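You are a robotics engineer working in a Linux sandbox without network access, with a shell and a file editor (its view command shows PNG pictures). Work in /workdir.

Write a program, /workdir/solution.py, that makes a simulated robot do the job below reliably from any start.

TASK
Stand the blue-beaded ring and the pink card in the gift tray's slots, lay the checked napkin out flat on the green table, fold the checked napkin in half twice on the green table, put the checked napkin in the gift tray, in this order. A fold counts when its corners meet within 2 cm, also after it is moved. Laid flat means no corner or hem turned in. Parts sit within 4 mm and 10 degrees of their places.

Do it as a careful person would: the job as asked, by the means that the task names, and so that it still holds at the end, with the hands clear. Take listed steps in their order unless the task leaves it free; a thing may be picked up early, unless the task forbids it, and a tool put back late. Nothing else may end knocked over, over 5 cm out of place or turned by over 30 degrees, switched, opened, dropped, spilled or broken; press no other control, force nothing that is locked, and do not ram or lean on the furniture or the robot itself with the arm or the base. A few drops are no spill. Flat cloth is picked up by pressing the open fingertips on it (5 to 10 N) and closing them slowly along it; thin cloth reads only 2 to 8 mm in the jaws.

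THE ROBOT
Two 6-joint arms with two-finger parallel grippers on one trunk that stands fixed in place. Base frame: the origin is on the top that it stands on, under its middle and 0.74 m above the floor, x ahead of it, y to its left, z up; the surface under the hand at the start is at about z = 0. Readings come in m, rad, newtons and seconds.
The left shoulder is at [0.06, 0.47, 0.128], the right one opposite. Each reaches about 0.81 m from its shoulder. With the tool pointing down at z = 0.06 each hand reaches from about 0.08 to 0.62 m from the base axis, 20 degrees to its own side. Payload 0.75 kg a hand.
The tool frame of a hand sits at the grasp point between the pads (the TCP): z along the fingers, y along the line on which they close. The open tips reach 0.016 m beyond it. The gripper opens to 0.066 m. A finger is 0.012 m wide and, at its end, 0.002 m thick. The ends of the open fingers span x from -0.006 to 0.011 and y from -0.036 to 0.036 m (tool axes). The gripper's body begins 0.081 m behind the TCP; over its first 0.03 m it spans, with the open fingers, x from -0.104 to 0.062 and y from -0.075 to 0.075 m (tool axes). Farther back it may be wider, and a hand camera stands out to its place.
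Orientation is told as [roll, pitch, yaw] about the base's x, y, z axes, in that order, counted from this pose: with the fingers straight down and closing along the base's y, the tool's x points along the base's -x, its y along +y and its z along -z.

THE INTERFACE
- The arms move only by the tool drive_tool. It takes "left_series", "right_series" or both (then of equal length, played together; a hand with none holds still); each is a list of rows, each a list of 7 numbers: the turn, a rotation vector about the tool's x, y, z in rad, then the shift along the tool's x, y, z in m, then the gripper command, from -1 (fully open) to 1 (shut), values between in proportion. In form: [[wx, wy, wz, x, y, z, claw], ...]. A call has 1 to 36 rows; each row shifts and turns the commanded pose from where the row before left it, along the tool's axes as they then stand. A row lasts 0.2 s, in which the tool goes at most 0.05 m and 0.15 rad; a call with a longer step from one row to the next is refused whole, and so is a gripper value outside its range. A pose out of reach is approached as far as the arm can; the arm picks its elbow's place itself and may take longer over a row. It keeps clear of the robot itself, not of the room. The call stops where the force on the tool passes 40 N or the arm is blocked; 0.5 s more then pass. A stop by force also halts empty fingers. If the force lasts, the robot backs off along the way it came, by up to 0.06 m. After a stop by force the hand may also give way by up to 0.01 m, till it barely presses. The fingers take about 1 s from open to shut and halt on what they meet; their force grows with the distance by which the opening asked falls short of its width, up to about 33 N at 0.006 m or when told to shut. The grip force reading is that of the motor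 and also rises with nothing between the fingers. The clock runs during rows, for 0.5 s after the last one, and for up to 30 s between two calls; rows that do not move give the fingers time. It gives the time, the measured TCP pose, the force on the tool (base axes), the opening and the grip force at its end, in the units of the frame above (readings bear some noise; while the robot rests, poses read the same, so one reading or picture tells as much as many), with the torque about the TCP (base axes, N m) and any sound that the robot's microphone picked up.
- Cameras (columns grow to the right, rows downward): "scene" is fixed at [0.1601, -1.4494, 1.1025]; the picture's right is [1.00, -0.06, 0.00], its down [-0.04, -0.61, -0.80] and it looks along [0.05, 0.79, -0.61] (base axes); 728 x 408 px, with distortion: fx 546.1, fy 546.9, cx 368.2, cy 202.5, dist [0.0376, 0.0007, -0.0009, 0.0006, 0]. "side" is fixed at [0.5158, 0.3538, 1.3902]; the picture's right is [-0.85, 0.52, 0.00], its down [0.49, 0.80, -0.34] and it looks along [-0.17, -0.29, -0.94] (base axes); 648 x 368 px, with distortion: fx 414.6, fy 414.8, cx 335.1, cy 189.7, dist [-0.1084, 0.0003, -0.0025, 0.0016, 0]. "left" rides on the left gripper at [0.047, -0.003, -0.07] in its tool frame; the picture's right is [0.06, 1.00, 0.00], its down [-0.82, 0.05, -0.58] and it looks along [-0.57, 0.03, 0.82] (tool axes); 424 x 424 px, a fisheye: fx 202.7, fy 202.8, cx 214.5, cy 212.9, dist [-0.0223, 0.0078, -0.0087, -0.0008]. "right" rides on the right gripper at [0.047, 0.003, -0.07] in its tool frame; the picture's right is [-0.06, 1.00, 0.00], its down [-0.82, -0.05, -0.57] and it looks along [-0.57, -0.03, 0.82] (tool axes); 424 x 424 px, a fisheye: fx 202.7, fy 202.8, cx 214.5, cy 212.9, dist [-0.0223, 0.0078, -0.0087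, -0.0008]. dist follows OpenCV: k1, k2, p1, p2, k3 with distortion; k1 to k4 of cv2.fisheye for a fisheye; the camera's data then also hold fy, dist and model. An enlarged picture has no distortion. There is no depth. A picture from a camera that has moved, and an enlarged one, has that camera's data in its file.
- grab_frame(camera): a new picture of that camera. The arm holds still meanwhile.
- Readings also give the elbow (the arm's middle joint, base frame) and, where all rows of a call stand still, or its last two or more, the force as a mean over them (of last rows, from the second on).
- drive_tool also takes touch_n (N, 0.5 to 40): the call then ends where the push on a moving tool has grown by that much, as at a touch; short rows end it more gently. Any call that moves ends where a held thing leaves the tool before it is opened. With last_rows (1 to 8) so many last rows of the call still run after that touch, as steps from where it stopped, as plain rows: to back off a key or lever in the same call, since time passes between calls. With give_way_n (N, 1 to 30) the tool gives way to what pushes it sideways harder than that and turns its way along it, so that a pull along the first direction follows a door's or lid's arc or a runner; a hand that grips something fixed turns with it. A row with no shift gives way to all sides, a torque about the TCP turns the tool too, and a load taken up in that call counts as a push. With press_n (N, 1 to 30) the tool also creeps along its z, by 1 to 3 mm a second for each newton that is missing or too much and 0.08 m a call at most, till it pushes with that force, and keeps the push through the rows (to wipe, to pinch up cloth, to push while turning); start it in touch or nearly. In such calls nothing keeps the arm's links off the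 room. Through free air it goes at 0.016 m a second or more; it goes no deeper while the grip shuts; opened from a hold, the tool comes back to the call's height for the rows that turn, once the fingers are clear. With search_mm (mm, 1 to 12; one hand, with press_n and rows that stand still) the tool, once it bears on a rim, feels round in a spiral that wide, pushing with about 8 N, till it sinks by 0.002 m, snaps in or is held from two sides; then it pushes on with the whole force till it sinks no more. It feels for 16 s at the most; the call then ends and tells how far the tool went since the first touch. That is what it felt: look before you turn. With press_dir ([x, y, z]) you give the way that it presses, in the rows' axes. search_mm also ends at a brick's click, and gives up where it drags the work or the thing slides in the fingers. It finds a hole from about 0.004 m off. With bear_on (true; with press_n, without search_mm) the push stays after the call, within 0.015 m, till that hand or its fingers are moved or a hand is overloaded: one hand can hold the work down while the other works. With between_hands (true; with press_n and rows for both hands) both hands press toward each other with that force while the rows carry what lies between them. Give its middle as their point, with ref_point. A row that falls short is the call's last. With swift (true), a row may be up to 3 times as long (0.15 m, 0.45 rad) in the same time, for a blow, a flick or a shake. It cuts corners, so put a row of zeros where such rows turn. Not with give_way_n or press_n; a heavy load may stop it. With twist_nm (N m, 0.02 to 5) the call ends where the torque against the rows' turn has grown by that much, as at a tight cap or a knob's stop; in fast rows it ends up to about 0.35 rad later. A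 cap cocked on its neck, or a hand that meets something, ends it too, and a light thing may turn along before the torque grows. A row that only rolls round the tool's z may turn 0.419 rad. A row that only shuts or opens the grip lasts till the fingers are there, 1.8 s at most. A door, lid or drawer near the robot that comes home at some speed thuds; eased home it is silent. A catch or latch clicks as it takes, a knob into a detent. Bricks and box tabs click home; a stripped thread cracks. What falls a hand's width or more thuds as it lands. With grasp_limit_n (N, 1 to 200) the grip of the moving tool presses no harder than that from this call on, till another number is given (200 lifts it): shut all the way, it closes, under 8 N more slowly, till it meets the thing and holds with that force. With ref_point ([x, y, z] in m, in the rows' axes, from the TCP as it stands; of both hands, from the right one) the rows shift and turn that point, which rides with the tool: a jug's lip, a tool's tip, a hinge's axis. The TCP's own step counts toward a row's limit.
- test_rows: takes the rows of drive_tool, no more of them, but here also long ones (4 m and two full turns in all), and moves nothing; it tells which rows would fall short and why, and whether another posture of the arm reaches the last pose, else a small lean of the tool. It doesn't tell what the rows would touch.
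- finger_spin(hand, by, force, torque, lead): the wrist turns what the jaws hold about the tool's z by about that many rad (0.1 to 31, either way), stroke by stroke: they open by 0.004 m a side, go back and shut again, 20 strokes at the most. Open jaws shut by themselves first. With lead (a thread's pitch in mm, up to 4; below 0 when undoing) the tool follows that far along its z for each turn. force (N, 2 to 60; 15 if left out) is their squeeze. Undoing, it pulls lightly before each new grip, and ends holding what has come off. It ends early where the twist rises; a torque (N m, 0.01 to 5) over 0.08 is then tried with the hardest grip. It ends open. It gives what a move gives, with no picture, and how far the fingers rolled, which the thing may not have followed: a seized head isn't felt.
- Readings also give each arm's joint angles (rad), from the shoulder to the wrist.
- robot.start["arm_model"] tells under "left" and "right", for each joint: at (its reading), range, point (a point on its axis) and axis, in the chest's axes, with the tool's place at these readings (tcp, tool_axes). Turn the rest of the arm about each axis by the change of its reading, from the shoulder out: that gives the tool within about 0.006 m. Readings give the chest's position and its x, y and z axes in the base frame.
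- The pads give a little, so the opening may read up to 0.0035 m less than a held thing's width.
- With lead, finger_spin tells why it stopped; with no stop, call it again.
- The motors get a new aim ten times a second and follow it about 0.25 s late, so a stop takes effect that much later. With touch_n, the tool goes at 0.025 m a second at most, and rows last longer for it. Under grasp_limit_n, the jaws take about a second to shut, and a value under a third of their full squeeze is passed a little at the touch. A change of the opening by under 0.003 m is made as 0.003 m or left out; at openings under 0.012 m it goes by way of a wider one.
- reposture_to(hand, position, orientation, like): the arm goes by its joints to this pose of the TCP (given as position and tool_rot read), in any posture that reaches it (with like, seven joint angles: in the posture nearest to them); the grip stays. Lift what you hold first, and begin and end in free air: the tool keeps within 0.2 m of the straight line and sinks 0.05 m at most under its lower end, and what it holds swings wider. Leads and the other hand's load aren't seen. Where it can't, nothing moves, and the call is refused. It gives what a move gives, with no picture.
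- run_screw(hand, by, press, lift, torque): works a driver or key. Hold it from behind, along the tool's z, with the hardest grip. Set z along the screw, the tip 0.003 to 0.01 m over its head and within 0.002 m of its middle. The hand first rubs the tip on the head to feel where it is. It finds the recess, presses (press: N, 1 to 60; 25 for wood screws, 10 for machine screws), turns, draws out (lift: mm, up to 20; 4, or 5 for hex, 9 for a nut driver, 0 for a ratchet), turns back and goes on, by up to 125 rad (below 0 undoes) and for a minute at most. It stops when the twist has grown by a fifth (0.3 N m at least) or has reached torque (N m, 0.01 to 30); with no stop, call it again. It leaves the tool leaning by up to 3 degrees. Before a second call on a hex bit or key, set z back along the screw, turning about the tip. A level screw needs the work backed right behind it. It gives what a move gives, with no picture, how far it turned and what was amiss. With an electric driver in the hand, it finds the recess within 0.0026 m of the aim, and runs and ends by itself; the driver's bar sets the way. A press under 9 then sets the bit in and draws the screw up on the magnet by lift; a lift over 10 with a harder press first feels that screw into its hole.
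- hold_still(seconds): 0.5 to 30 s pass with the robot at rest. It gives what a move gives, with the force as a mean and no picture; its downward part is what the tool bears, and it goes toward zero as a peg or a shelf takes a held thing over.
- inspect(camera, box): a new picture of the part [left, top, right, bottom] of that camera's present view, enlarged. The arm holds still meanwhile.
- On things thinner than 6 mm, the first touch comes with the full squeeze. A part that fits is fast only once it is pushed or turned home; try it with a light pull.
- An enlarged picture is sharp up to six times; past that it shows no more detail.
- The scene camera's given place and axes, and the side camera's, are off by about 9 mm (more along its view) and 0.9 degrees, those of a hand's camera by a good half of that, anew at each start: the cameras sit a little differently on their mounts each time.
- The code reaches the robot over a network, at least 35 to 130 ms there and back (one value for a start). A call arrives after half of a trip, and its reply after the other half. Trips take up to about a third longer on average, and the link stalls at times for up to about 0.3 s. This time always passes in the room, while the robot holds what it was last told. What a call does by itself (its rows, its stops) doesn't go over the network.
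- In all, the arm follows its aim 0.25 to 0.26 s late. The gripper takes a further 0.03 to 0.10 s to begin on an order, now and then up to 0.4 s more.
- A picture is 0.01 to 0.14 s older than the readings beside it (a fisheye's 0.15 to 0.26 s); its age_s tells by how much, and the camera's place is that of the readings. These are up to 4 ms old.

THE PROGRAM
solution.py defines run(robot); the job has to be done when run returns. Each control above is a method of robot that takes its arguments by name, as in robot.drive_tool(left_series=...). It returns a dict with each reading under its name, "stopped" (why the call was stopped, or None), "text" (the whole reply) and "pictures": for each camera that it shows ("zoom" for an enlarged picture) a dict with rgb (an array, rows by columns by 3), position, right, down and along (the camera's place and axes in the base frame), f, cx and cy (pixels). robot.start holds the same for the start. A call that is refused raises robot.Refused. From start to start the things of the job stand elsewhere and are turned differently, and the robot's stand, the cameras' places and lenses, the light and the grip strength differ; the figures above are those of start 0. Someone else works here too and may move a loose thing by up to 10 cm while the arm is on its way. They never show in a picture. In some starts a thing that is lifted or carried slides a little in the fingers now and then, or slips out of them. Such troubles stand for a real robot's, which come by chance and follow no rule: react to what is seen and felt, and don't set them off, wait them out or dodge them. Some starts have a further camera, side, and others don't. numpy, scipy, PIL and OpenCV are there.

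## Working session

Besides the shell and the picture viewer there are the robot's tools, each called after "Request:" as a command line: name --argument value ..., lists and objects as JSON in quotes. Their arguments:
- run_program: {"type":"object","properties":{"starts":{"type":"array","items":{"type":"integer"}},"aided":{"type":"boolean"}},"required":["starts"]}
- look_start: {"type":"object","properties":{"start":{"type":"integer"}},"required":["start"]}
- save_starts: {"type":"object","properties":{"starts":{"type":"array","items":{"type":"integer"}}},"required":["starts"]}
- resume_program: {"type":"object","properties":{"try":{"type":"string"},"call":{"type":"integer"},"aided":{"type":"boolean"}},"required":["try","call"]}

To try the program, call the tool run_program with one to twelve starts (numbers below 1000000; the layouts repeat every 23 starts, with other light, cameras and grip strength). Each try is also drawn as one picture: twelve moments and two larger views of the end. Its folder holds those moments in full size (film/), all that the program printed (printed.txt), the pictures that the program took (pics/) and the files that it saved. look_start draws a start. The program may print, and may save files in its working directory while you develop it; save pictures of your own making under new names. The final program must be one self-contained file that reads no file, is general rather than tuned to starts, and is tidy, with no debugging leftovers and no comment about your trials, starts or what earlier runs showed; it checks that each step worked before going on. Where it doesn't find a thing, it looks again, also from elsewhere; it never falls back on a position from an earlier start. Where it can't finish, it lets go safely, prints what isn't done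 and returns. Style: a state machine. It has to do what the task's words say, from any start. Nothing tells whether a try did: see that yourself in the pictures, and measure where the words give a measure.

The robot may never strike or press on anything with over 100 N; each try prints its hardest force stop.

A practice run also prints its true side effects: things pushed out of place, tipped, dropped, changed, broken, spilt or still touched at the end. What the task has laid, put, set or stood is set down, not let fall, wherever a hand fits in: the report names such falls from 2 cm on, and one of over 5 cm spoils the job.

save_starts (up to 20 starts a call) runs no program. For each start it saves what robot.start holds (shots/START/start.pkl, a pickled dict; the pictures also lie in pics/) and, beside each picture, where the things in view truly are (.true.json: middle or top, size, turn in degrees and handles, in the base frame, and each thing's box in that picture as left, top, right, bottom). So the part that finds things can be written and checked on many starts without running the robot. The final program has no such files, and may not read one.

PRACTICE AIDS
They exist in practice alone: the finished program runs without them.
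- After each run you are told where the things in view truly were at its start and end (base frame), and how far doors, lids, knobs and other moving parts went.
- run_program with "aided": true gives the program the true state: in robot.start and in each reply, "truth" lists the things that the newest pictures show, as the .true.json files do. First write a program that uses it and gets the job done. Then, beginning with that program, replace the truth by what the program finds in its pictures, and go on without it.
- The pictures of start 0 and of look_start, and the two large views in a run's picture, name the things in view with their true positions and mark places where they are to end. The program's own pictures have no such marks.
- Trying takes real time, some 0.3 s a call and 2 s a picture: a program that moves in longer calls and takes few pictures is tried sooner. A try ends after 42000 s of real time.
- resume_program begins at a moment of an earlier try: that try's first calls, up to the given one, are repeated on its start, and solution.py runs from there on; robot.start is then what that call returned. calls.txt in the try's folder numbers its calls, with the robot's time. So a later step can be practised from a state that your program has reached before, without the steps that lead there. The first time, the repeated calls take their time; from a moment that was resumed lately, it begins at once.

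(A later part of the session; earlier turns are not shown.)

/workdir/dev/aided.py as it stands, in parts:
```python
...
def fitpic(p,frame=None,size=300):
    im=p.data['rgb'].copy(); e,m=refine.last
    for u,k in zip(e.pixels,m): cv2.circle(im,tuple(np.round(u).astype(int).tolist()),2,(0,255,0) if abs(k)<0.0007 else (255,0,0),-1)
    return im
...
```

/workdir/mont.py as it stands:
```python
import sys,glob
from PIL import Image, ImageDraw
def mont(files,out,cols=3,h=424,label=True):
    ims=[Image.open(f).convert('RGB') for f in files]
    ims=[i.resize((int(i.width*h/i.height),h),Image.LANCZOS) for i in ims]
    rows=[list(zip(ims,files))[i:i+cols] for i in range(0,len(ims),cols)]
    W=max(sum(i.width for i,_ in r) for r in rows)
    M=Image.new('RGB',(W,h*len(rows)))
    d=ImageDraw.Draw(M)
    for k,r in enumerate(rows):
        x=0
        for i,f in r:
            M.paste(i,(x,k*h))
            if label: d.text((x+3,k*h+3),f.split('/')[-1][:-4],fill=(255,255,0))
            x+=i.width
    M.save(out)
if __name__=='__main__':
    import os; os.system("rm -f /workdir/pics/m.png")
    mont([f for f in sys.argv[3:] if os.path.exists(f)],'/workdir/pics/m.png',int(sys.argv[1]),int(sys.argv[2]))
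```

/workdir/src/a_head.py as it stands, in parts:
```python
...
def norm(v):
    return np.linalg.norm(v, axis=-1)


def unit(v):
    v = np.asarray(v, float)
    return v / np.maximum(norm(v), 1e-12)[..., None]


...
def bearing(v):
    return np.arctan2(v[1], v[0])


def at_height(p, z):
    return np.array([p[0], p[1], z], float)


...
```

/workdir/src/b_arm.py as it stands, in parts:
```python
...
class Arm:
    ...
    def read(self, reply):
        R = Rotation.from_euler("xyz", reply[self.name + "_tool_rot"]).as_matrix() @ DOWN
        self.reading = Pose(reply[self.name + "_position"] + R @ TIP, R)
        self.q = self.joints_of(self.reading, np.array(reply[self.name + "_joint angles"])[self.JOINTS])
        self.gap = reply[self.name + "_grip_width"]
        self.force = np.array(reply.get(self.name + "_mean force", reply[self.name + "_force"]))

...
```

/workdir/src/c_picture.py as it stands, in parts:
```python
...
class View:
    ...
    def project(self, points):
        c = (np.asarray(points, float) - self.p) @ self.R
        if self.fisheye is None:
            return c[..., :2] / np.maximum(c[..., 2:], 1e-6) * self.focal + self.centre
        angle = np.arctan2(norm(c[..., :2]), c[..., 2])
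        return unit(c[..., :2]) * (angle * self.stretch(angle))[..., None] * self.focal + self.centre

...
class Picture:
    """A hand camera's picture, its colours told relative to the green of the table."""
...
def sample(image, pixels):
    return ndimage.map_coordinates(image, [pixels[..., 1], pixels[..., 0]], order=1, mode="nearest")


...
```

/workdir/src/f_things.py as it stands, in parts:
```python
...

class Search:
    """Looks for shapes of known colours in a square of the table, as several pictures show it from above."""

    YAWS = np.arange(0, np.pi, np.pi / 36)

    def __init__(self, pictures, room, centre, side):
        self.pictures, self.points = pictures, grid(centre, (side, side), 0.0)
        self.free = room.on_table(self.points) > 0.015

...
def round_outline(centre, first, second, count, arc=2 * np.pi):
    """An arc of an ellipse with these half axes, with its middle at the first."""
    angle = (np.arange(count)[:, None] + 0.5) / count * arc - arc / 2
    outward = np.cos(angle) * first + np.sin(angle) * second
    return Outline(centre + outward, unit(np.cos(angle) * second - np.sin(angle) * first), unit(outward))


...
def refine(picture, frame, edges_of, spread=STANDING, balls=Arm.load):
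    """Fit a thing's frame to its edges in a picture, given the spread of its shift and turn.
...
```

View /workdir/pics/m.png

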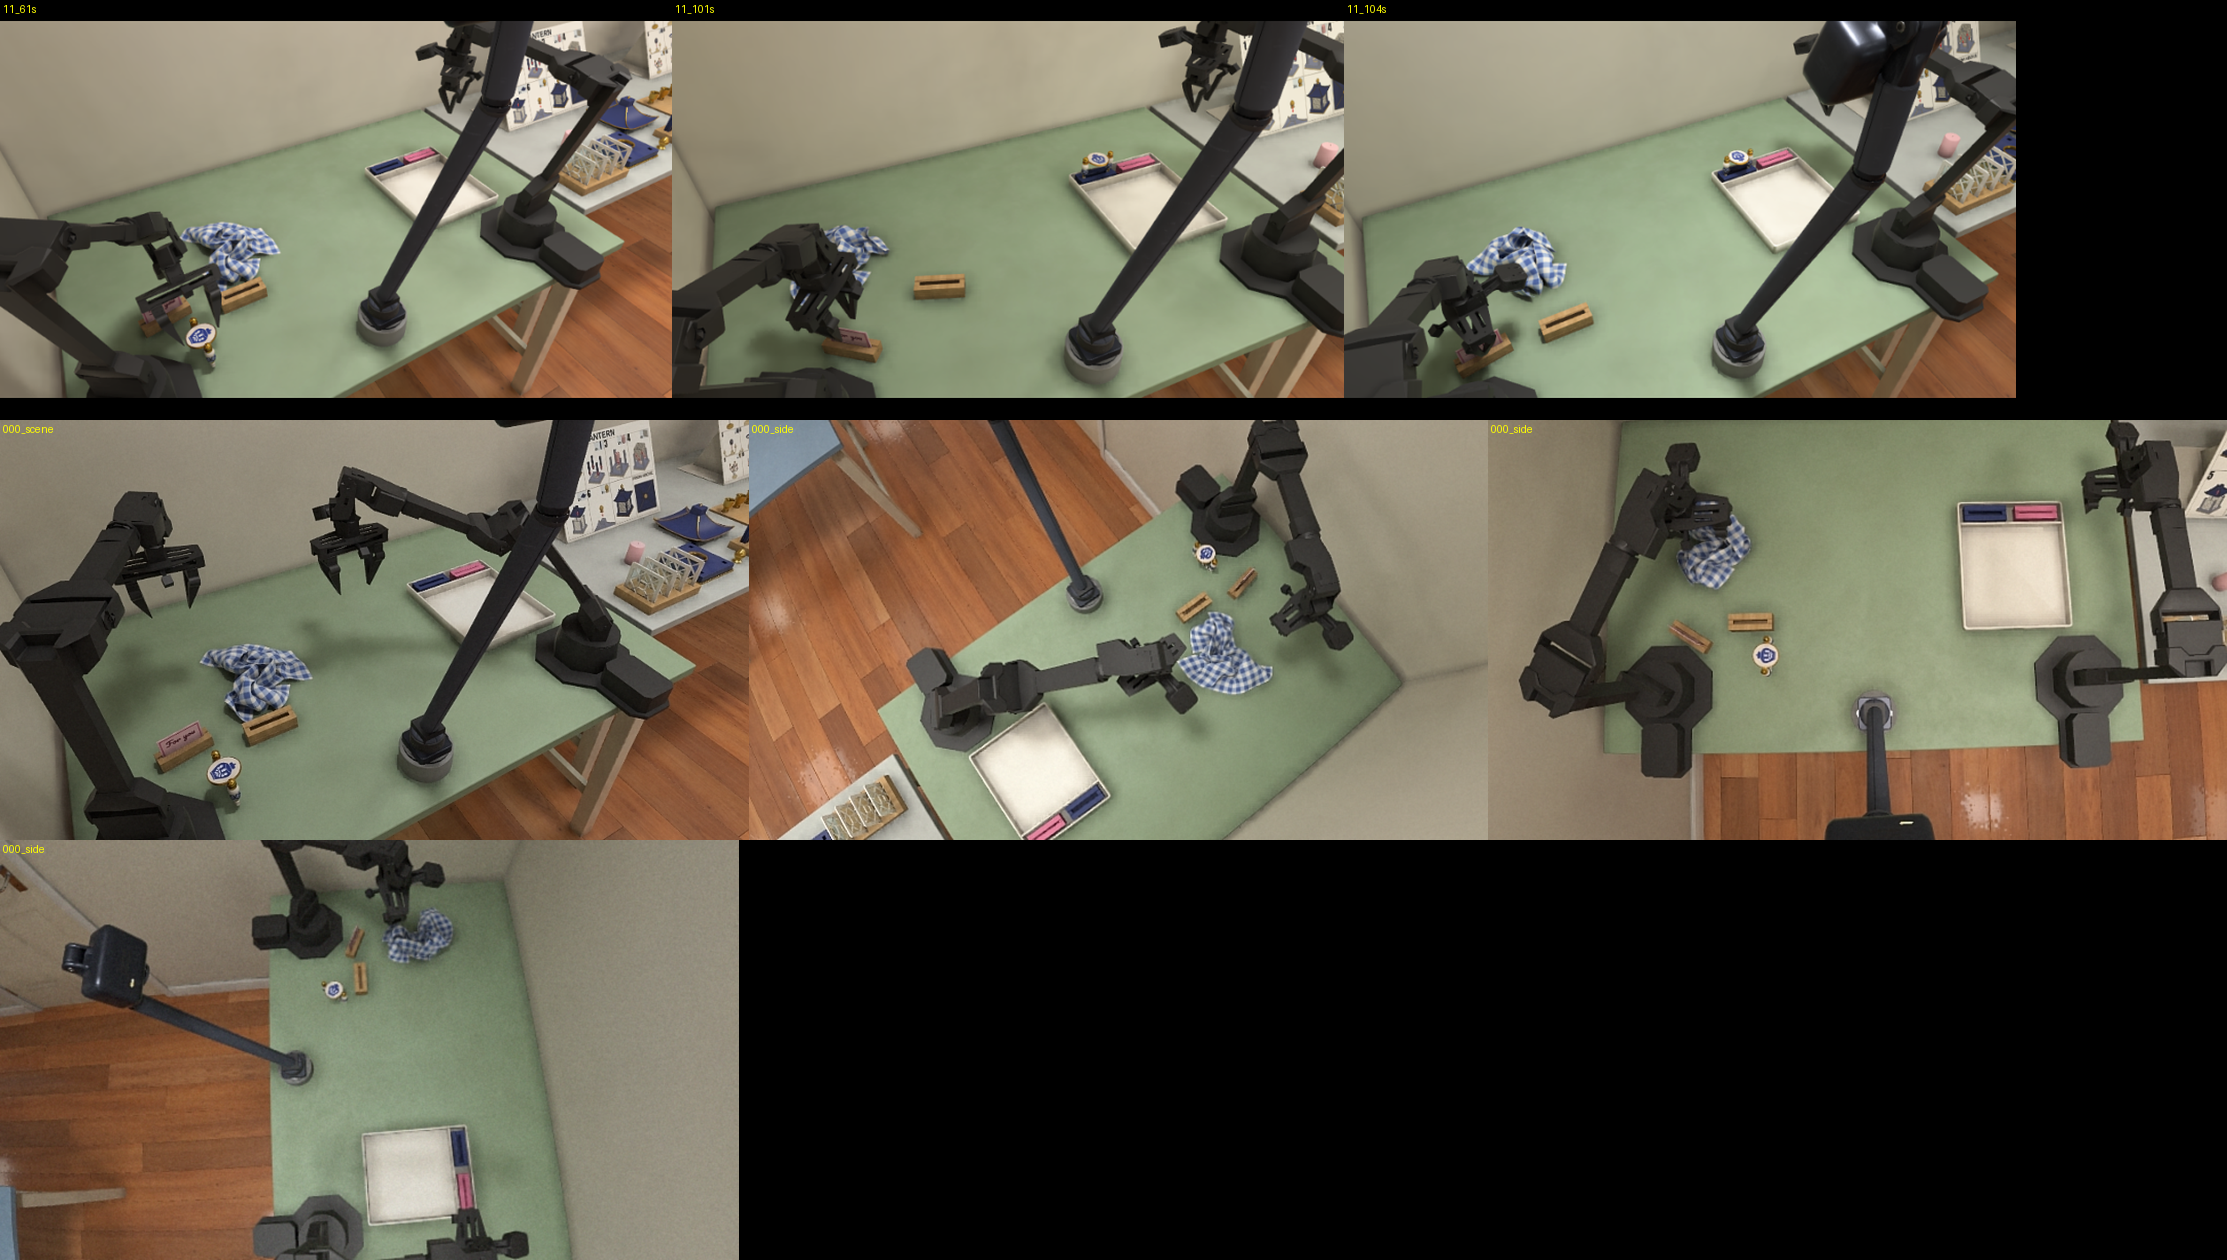

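```bash
cd /workdir; python - <<'E'
p='src/f_things.py'; s=open(p).read()
s=s.replace('''class Search:''','''def is_white(picture):
    return (np.abs(picture.red - 0.2) < 0.12) & (np.abs(picture.blue - 0.19) < 0.14) & (picture.light > 0.3)


def is_glaze(picture):
    return (picture.red < 0.2) & (picture.blue > 0.4) & (picture.light > 0.06)


# The ring's beads: x, y, z and radius, and the colour of each.
BEADS = np.array([[sign * x, 0, z, radius] for sign in (1, -1) for x, z, radius in (
    (0.035, 0.0694, 0.0066), (0.035, 0.0495, 0.009), (0.035, 0.0325, 0.009), (0.035, 0.0135, 0.0042),
    (0.0345, 0.006, 0.0042), (0.029, 0.0042, 0.0042), (0.0207, 0.0042, 0.0042), (0.0124, 0.0042, 0.0042),
    (0.0041, 0.0042, 0.0042))])
BEAD_COLOURS = ([is_gold, is_white, is_glaze] + [is_white] * 6) * 2
RIM = np.array([[0.0265 * np.cos(a), 0.0283 * np.sin(a), 0.0625] for a in np.arange(16) * np.pi / 8])


def fallen_ring(pictures, near):
    """The frame of the ring near a point, however it lies, and the share of its colours that are seen in place."""
    rng = np.random.default_rng(0)
    points = np.r_[BEADS[:, :3], RIM[::2]]
    colours = BEAD_COLOURS + [is_gold] * 8
    weights = np.r_[BEADS[:, 3] ** 2, [1.5e-5] * 8]
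    turns = Rotation.from_euler("zxz", rng.uniform([-0.4, 0.6, 0], [0.4, 1.8, 2 * np.pi], (20000, 3)))
    middle = 0.045 * Z
    places = at_height(near, 0.03) + rng.uniform(-1, 1, (20000, 3)) * [0.04, 0.04, 0.015]
    for spread in (0.008, 0.006, 0.004, 0.003, 0.002, 0.001):
        there = places[:, None] + (points - middle) @ turns.as_matrix().transpose(0, 2, 1)
        score = 0
        for picture in pictures:
            view = picture.view()
            pixels = view.project(there)
            blur = view.focal[0] * max(spread, 0.002) / norm(near - view.p)
            for test in set(colours):
                these = [colour is test for colour in colours]
                image = cv2.GaussianBlur(test(picture).astype(np.float32), (0, 0), 0.7 * blur)
                score = score + sample(image, pixels[:, these]) @ weights[these] / weights.sum() / len(pictures)
        order = np.argsort(-score)
        best = Pose(places[order[0]] - turns[order[0]].apply(middle), turns[order[0]].as_matrix()), score[order[0]]
        kept = np.repeat(order[:50], 60)
        places = places[kept] + rng.normal(0, 0.6 * spread, (3000, 3))
        turns = Rotation.from_rotvec(rng.normal(0, 18 * spread, (3000, 3))) * turns[kept]
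    return best


def bead_edges(picture, camera):
    """Like ring_edges, the beads' silhouettes where no other part of the ring is before or behind them."""
    parts = np.r_[BEADS, np.c_[RIM * [0.72, 0.72, 1], [0.009] * 16], [[x, 0, 0.061, 0.008] for x in (0.035, -0.035)]]
    edges = []
    for k, (bead, test) in enumerate(zip(BEADS, BEAD_COLOURS)):
        across = unit(np.cross(bead[:3] - camera, X))
        ball = round_outline(bead[:3], bead[3] * unit(np.cross(across, bead[:3] - camera)), bead[3] * across, 16)
        others = np.delete(parts, k, 0)
        apart = norm(np.cross(unit(ball.points - camera)[:, None], others[:, :3] - camera)) - others[:, 3]
        inside = test(picture)
        edges.append((Outline(*(part[apart.min(1) > 0.001] for part in ball)),
                      -cv2.GaussianBlur(inside.astype(np.float32), (0, 0), 1.5), inside, ~inside))
    return edges


class Search:''')
open(p,'w').write(s)
E
cat > dev/t_lying.py <<'E'
from parts import *
import f_things as F
def load(f):
    b,out,T=pickle.load(open(f,'rb')); P=[]
    for name,data,q,w in out:
        a=getattr(b,name); a.q=q; a.gap=w; P.append(Picture(a,data,b.greens[a]))
    return b,P,T['blue-beaded ring']
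def over(p,f):
    im=fitpic(p); v=p.view()
    for u in v.project(f.p+np.r_[BEADS[:,:3],RIM]@f.R.T): cv2.circle(im,tuple(np.round(u).astype(int).tolist()),2,(255,0,255),-1)
    return im
def desc(f): return 'c %s yaw %.1f tilt %.1f roll %.1f'%(((f.p+0.038*f.R[:,2])*1e3).round(1),np.degrees(bearing(f.R[:,0])),np.degrees(np.arccos(f.R[2,2])),np.degrees(np.arcsin(f.R[2,0])))
if __name__=='__main__':
  k=0
  for f in('027_start0','029_start8'):
    b,P,t=load(f'/workdir/runs/{f}/lying.pkl'); print(t['centre'],t['yaw'],t['tilt'])
    for sel in([0,4],[1,5],[2,6]):
        t0=time.time(); fr,s=fallen_ring([P[i] for i in sel],np.array(t['centre'])+[0.02,-0.02,0]); print(sel,desc(fr),round(s,2),round(time.time()-t0,1))
    for p in P[1::2]:
        g,q=refine(p,fr,bead_edges,(0.005,0.005,0.005,0.15,0.15,0.15)); print('  ',desc(g),round(q,2),np.median(abs(refine.last[1]))*1e3)
        cv2.imwrite(f'/tmp/o{k}.png',over(p,g)[...,::-1]); k+=1
E
cd dev; python t_lying.py; cd ..; python mont.py 4 480 /tmp/o[0-7].png
```

```text
[0.199, -0.138, 0.018] 115.0 67
[0, 4] c [ 204.9 -139.3   22.7] yaw 115.6 tilt 65.6 roll -2.2 0.62 0.7
[1, 5] c [ 204.1 -138.6   21.4] yaw 112.7 tilt 65.6 roll -6.2 0.77 0.4
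[2, 6] c [ 204.5 -137.7   16. ] yaw 112.5 tilt 66.0 roll -5.8 0.64 0.5
   c [ 206.8 -140.1   18.4] yaw 115.1 tilt 66.0 roll 1.3 0.5 0.5181404364783376
   c [ 205.  -138.8   18.1] yaw 114.4 tilt 68.2 roll -0.2 0.56 0.4868041556786494
   c [ 203.7 -139.7   18. ] yaw 114.2 tilt 67.0 roll 0.4 0.52 0.4391152092707996
   c [ 205.6 -139.9   18. ] yaw 114.4 tilt 67.7 roll -0.0 0.58 0.3805768886178637
[0.168, 0.207, 0.024] -104.0 78
[0, 4] c [169.4 213.1  28.5] yaw 78.0 tilt 68.3 roll 14.4 0.51 0.5
[1, 5] c [172.1 210.   26.9] yaw 78.8 tilt 76.0 roll 16.6 0.74 0.4
[2, 6] c [171.5 212.4  28.3] yaw 77.1 tilt 70.9 roll 12.4 0.54 0.5
   c [170.6 208.4  25.2] yaw 77.4 tilt 75.4 roll 20.0 0.54 0.41605274903785017
   c [171.6 211.2  24.1] yaw 76.8 tilt 77.8 roll 18.6 0.52 0.4966050584475816
   c [169.5 209.8  21.2] yaw 76.9 tilt 79.0 roll 17.8 0.36 0.823698428690283
   c [171.2 207.6  20.7] yaw 76.7 tilt 80.2 roll 18.3 0.38 0.750898232679349
```

View /workdir/pics/m.png

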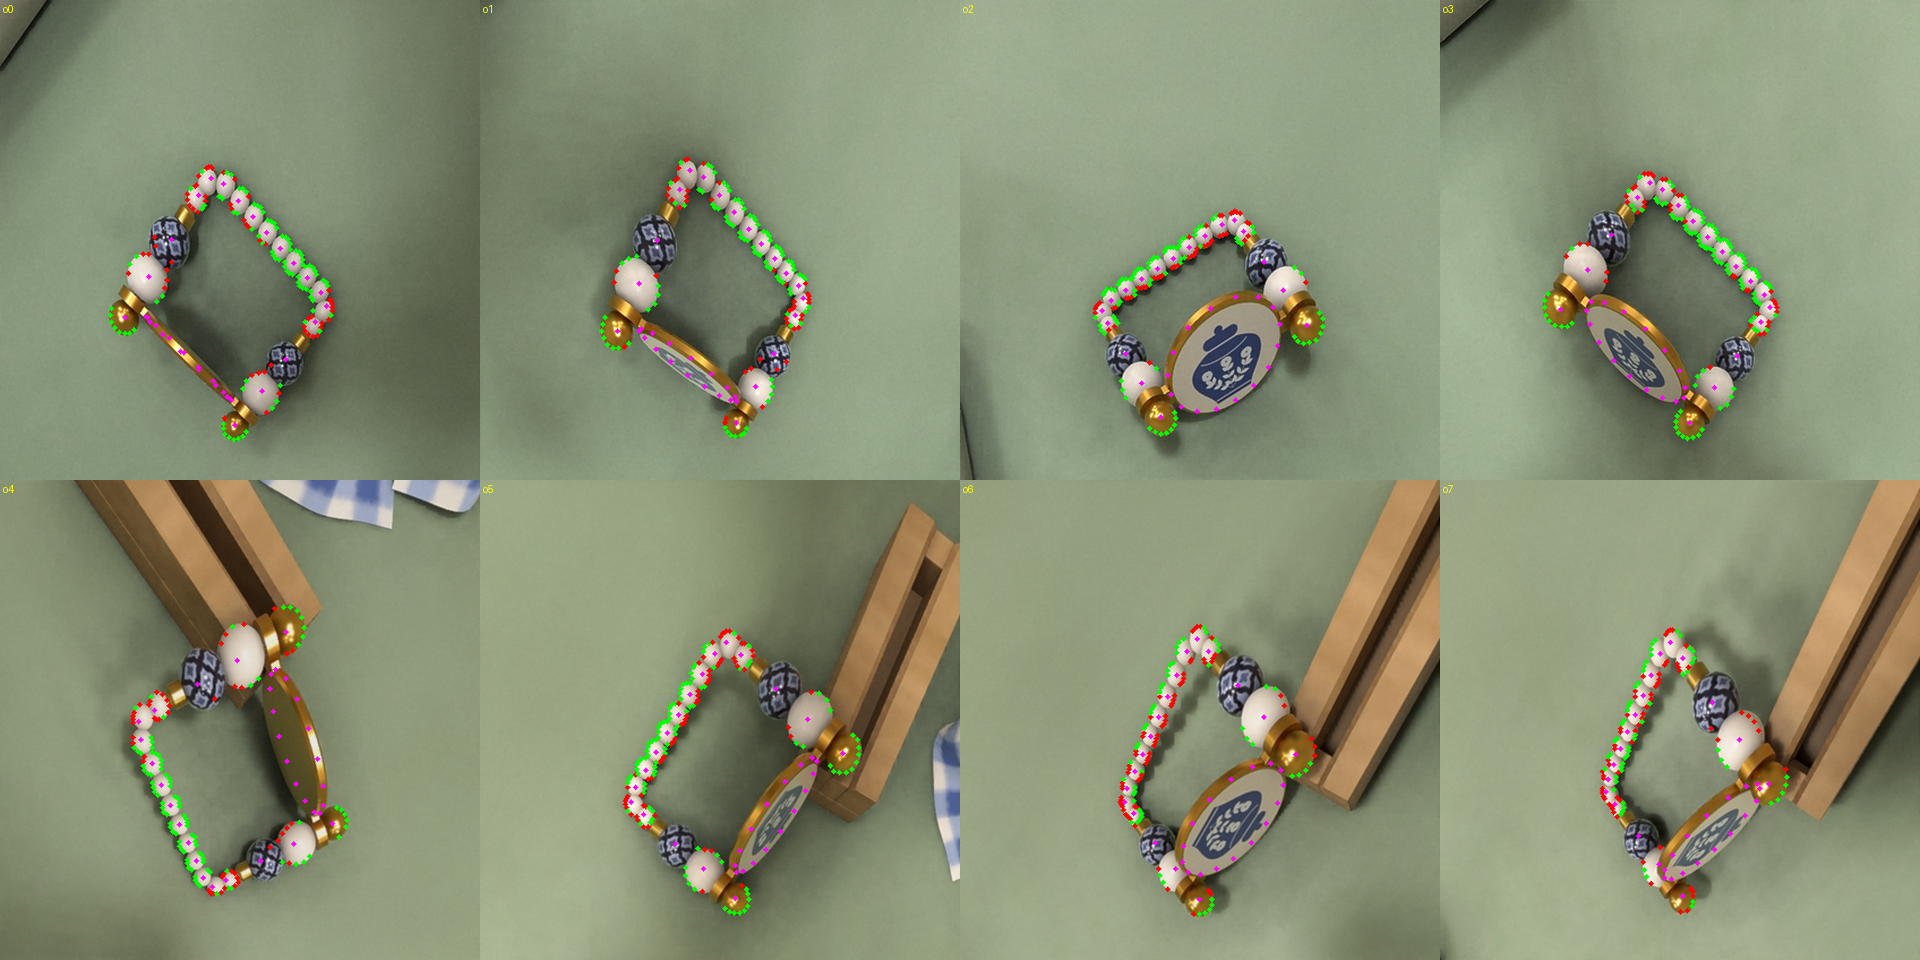

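```bash
cd /workdir && ls && wc -l src/*.py dev/*.py | tail -60 && cat src/a_head.py src/b_arm.py
```

```text
dev
mont.py
pics
runs
shots
show_truth.py
solution.py
src
start0
   100 src/a_head.py
   185 src/b_arm.py
   127 src/c_picture.py
   152 src/d_calib.py
   256 src/e_body.py
   167 src/f_map.py
   267 src/f_things.py
   266 src/g_cloth.py
   258 src/h_parts.py
    83 dev/aided.py
    46 dev/base.py
    58 dev/cam.py
     6 dev/dry.py
    61 dev/edgefit.py
    36 dev/fake.py
    77 dev/fingerfit.py
    17 dev/fric.py
    23 dev/gf2.py
    43 dev/glob_fit.py
    43 dev/harness.py
    25 dev/kin.py
    41 dev/parts.py
    20 dev/t_cal.py
    11 dev/t_col.py
    20 dev/t_col2.py
    13 dev/t_col3.py
    29 dev/t_dims.py
     6 dev/t_find.py
     9 dev/t_fing.py
    13 dev/t_fit.py
     8 dev/t_grain.py
    21 dev/t_lying.py
     7 dev/t_map.py
    18 dev/t_near.py
    16 dev/t_pat.py
    10 dev/t_plan.py
    19 dev/t_reach.py
    22 dev/t_rect.py
     8 dev/t_view.py
    17 dev/test_calib_offline.py
    21 dev/two.py
  2625 total
"""Pack the gift tray: ring and card into their slots, napkin spread, folded twice and laid in.

Lengths are in metres and angles in radians, all in the base frame unless a name says otherwise.
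A hand's pose has the tool's axes and lies between the fingertips.
"""
import itertools
from collections import namedtuple

import cv2
import numpy as np
from scipy import ndimage
from scipy.optimize import least_squares
from scipy.spatial.transform import Rotation

X, Y, Z = np.eye(3)
OPEN = 0.066                                # widest opening of the jaws
TIP = np.array([0.0035, 0.0, 0.016])        # middle of the fingertips, in the tool frame
DOWN = np.diag([-1.0, 1.0, -1.0])           # tool axes with the fingers straight down


class Trouble(Exception):
    """A step did not work out."""


# ---------------------------------------------------------------------------- geometry

Pose = namedtuple("Pose", "p R")


def norm(v):
    return np.linalg.norm(v, axis=-1)


def unit(v):
    v = np.asarray(v, float)
    return v / np.maximum(norm(v), 1e-12)[..., None]


def rot(w):
    return cv2.Rodrigues(np.asarray(w, float))[0]


def rotvec(R):
    return Rotation.from_matrix(R).as_rotvec()


def nearest_rotation(M):
    u, _, v = np.linalg.svd(M)
    return u @ v


def wrap(angle, period=2 * np.pi):
    return (angle + period / 2) % period - period / 2


def heading(angle):
    return np.array([np.cos(angle), np.sin(angle), 0.0])


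def bearing(v):
    return np.arctan2(v[1], v[0])


def at_height(p, z):
    return np.array([p[0], p[1], z], float)


def attitude(yaw, lean=0.0, toward=None):
    """Tool axes turned by yaw about the vertical, the fingers leaning toward a bearing."""
    toward = yaw if toward is None else toward
    return rot(lean * heading(toward - np.pi / 2)) @ rot(yaw * Z) @ DOWN


def yaw_of(R):
    """The yaw that attitude() takes to give these axes."""
    M = R @ DOWN
    return np.arctan2(M[1, 0] - M[0, 1], M[0, 0] + M[1, 1])


def compose(a, b):
    """Pose b, told in a's axes, in the frame that a is told in."""
    return Pose(a.p + a.R @ b.p, a.R @ b.R)


def inverse(a):
    return Pose(-a.R.T @ a.p, a.R.T)


def shifted(pose, by):
    return Pose(pose.p + by, pose.R)


def blend(a, b, t):
    return Pose(a.p + (b.p - a.p) * t, rot(rotvec(b.R @ a.R.T) * t) @ a.R)


def rectangle(centre, yaw, size, z):
    """Corners, counter-clockwise, of a level rectangle whose first side runs along yaw."""
    signs = np.array([[-1, -1], [1, -1], [1, 1], [-1, 1]]) * np.asarray(size) / 2
    return at_height(centre, z) + signs @ [heading(yaw), heading(yaw + np.pi / 2)]
from a_head import *

# ---------------------------------------------------------------------------- arms


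class Arm:
    """One arm: its kinematics, the errors of its readings, and what it was last told."""

    JOINTS = [0, 1, 3, 4, 5, 6]
    # Spread of the errors: joint zeros, place and tilt of the base, place and turn of the camera.
    SPREAD = np.array([0.03] * 6 + [0.003] * 3 + [0.003] * 2 + [0.006] * 3 + [0.007] * 3)
    STIFFNESS = np.array([200.0, 400.0, 190.0, 50.0, 50.0, 20.0])       # of the joints, N m per rad
    # Balls that enclose the gripper's body and camera: x, y, z from the fingertips, and radius.
    HAND = np.array([[0.045, 0.0, -0.09, 0.025], [-0.09, 0.0, -0.112, 0.022], [-0.045, 0.0, -0.125, 0.035],
                     [0.0, 0.055, -0.12, 0.03], [0.0, -0.055, -0.12, 0.03], [0.0, 0.0, -0.14, 0.045]])
    FINGER = np.array([[-0.005, 0.016, -0.068, 0.026], [-0.003, 0.011, -0.04, 0.018], [-0.001, 0.005, -0.015, 0.011]])
    SOLID = 16                                                          # so many balls come before the fingers'
    load = np.zeros((0, 4))                                             # balls round what the hand holds

    def __init__(self, start, name):
        self.name = name
        self.side = 1 if name == "left" else -1
        model = start["arm_model"][name]
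        chest, axes = np.array(start["chest position"]), np.array(start["chest axes"])
        self.zero = np.array(model["at"])[self.JOINTS]
        self.limits = np.array(model["range"])[self.JOINTS]
        self.points = np.array(model["point"])[self.JOINTS] @ axes + chest
        self.axes = unit(np.array(model["axis"])[self.JOINTS] @ axes)
        R = nearest_rotation((np.array(model["tool_axes"]) @ axes).T)
        self.tool = Pose(np.array(model["tcp"]) @ axes + chest + R @ TIP, R)
        self.shoulder = self.points[1]
        self.errors = np.zeros(len(self.SPREAD))
        self.read(start)
        self.mount = compose(inverse(self.reading), camera_pose(start["pictures"][name]))
        self.bias, self.push = np.zeros(6), np.zeros(3)
        self.width = OPEN if self.gap > OPEN - 0.003 else self.gap
        self.take_reading_as_command()

    def read(self, reply):
        R = Rotation.from_euler("xyz", reply[self.name + "_tool_rot"]).as_matrix() @ DOWN
        self.reading = Pose(reply[self.name + "_position"] + R @ TIP, R)
        self.q = self.joints_of(self.reading, np.array(reply[self.name + "_joint angles"])[self.JOINTS])
        self.gap = reply[self.name + "_grip_width"]
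        self.force = np.array(reply.get(self.name + "_mean force", reply[self.name + "_force"]))

    def take_reading_as_command(self):
        self.command, self.goal, self.way = self.reading, self.q, np.zeros(6)

    def chain(self, q):
        """Tool pose, and a point and the direction of each joint's axis, at these joint angles."""
        R, t = np.eye(3), np.zeros(3)
        points, axes = np.empty((6, 3)), np.empty((6, 3))
        for j in range(6):
            points[j], axes[j] = R @ self.points[j] + t, R @ self.axes[j]
            R = R @ rot(self.axes[j] * (q[j] - self.zero[j]))
            t = points[j] - R @ self.points[j]
        return Pose(R @ self.tool.p + t, R @ self.tool.R), points, axes

    def invert(self, pose, seed):
        """Joint angles next to the seed that come nearest to a pose, and by how much they miss it."""
        q = np.array(seed, float)
        for _ in range(25):
            (p, R), points, axes = self.chain(q)
            miss = np.r_[pose.p - p, 0.2 * rotvec(pose.R @ R.T)]
            if norm(miss) < 1e-6:
                break
            J = np.r_[np.cross(axes, p - points).T, 0.2 * axes.T]
            step = np.linalg.solve(J.T @ J + 1e-6 * np.eye(6), J.T @ miss)
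            q += step * min(1.0, 0.5 / np.abs(step).max())
        return q, norm(miss)

    def joints_of(self, reading, seed):
        q, miss = self.invert(reading, seed)
        return q if miss < 1e-4 and np.abs(q - seed).max() < 0.005 else np.array(seed)

    def pose_at(self, q, errors=None):
        """Where the tool truly is when the joints read q."""
        e = self.errors if errors is None else errors
        p, R = self.chain(q + e[:6])[0]
        tilt = rot([e[9], e[10], 0.0])
        return Pose(self.shoulder + tilt @ (p - self.shoulder) + e[6:9], tilt @ R)

    def mount_with(self, errors):
        return Pose(self.mount.p + errors[11:14], rot(errors[14:17]) @ self.mount.R)

    def camera_at(self, q, errors=None):
        e = self.errors if errors is None else errors
        return compose(self.pose_at(q, e), self.mount_with(e))

    @property
    def parked(self):
        """Joint angles at which the arm is out of the other one's way."""
        return self.solve(self.upright(np.array([0.34, 0.44 * self.side, 0.24]), -0.5 * self.side))

    @property
    def pose(self):
        return self.pose_at(self.q)

    @property
    def aim(self):
        return self.pose_at(self.goal)

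    def balls(self, q):
        """Centres and radii of balls that enclose the arm, its fingers and its load."""
        (p, R), points, axes = self.chain(q + self.errors[:6])
        shoulder, elbow, wrist = points[[1, 2, 4]]
        knee = elbow + 0.06 * np.sign(self.axes[1] @ np.cross(self.tool.p - self.shoulder, Z)) * unit(
            np.cross(axes[1], elbow - shoulder))
        finger = self.FINGER + [0, self.width / 2, 0, 0]
        hand = np.r_[self.HAND, finger, finger * [1, -1, 1, 1], self.load]
        centres = np.r_[np.linspace(shoulder, knee, 5)[1:], np.linspace(elbow, wrist, 6), p + hand[:, :3] @ R.T]
        return centres, np.r_[[0.045] * 10, hand[:, 3]]

    def posture_for(self, pose):
        """A first guess of the joint angles: elbow up, forearm unrolled, wrist bent down."""
        out = pose.p - 0.216 * pose.R[:, 2] - self.shoulder
        sense = self.axes[0, 2]
        q = np.array([sense * bearing(out), 0.0, 1.5, 0.0, 1.5, 0.0])
        R = self.chain(q)[0].R
        swing = np.cross(R[:, 2], pose.R[:, 2])
        R = rot(unit(swing) * np.arctan2(norm(swing), R[:, 2] @ pose.R[:, 2])) @ R
        q[5] = np.sign(self.axes[5] @ self.tool.R[:, 2]) * rotvec(R.T @ pose.R)[2]
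        return q

    def solve(self, pose, seed=None):
        """The joint readings at which the tool truly has this pose, or None if it can't."""
        e = self.errors
        untilt = rot([-e[9], -e[10], 0.0])
        ideal = Pose(self.shoulder + untilt @ (pose.p - self.shoulder - e[6:9]), untilt @ pose.R)
        q, miss = self.invert(ideal, self.posture_for(ideal) if seed is None else seed + e[:6])
        q -= e[:6]
        if seed is None:
            q[5] = wrap(q[5])
        return q if miss < 1e-4 and self.margin(q) > 0 else None

    def upright(self, tip, yaw, least=0.0):
        """The pose at a point that leans outward no more than the arm needs to reach it."""
        upper, fore, hand = norm(np.diff([self.shoulder, self.points[2], self.points[4], self.tool.p], axis=0))
        out, leans = tip - self.shoulder, np.arange(least, 1.75, 0.02)
        far, high = norm(out[:2]) - hand * np.sin(leans), out[2] + hand * np.cos(leans)
        span = np.hypot(far, high)
        dip = np.arccos(np.clip((span ** 2 + fore ** 2 - upper ** 2) / (2 * span * fore), -1, 1))
        bend = np.pi / 2 - leans + np.arctan2(high, far) - dip
        strain = np.maximum(span - upper - fore + 0.036, 0) * 30 + np.maximum(bend - self.limits[4, 1] + 0.2, 0)
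        return Pose(np.asarray(tip, float), attitude(yaw, leans[np.argmin(strain + 0.3 * leans)], bearing(out)))

    def margin(self, q):
        """How far a posture is from the joints' ends, a straight elbow and a straight wrist."""
        ends = min((q - self.limits[:, 0]).min(), (self.limits[:, 1] - q).min()) - 0.05
        return min(ends, q[2] - 0.4, q[4] - 0.2)

    def lead(self, q):
        """By how much the joints' command has to lead them against sag and friction, and to push."""
        (p, _), points, axes = self.chain(q)
        reach = norm((points[4] - self.shoulder)[:2])
        sag = np.array([0.0, -0.05 * reach, -0.0045, 0.0, -0.0015, 0.0])
        friction = np.array([0.0033, 0.009 + 0.018 * reach, 0.006, 0.0025, 0.003, 0.005])
        return self.bias + sag + self.way * friction + np.cross(axes, p - points) @ self.push / self.STIFFNESS

    def learn(self):
        """At rest in free air: take up a part of what the joints that moved fell short of their goal."""
        short = 0.6 * np.clip(self.goal - self.q, -0.02, 0.02) * (np.abs(self.way) == 1)
        self.bias, self.goal = self.bias + short, self.goal - short

    def order(self, q, width):
        """The pose to command next, so that the joints go to q, and the gripper's value for this width."""
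        self.way = np.clip(self.way + (q - self.goal) / 0.001, -1, 1)
        self.goal, self.width = q, width
        self.command = self.chain(q + self.lead(q))[0]
        return self.command, np.clip(1 - 2 * width / OPEN, -1, 1)


def drive_row(old, new, claw):
    shift, turn = compose(inverse(old), new)
    return [float(v) for v in np.r_[rotvec(turn), shift + TIP - turn @ TIP, claw]]


def rows_between(a, b, step, turn):
    """How many rows it takes from one pose to another."""
    return int(max(1, np.ceil(norm(b.p - a.p) / step), np.ceil(norm(rotvec(b.R @ a.R.T)) / turn)))


def camera_pose(data):
    axes = np.array([data["right"], data["down"], data["along"]], float)
    return Pose(np.array(data["position"], float), nearest_rotation(axes.T))
```

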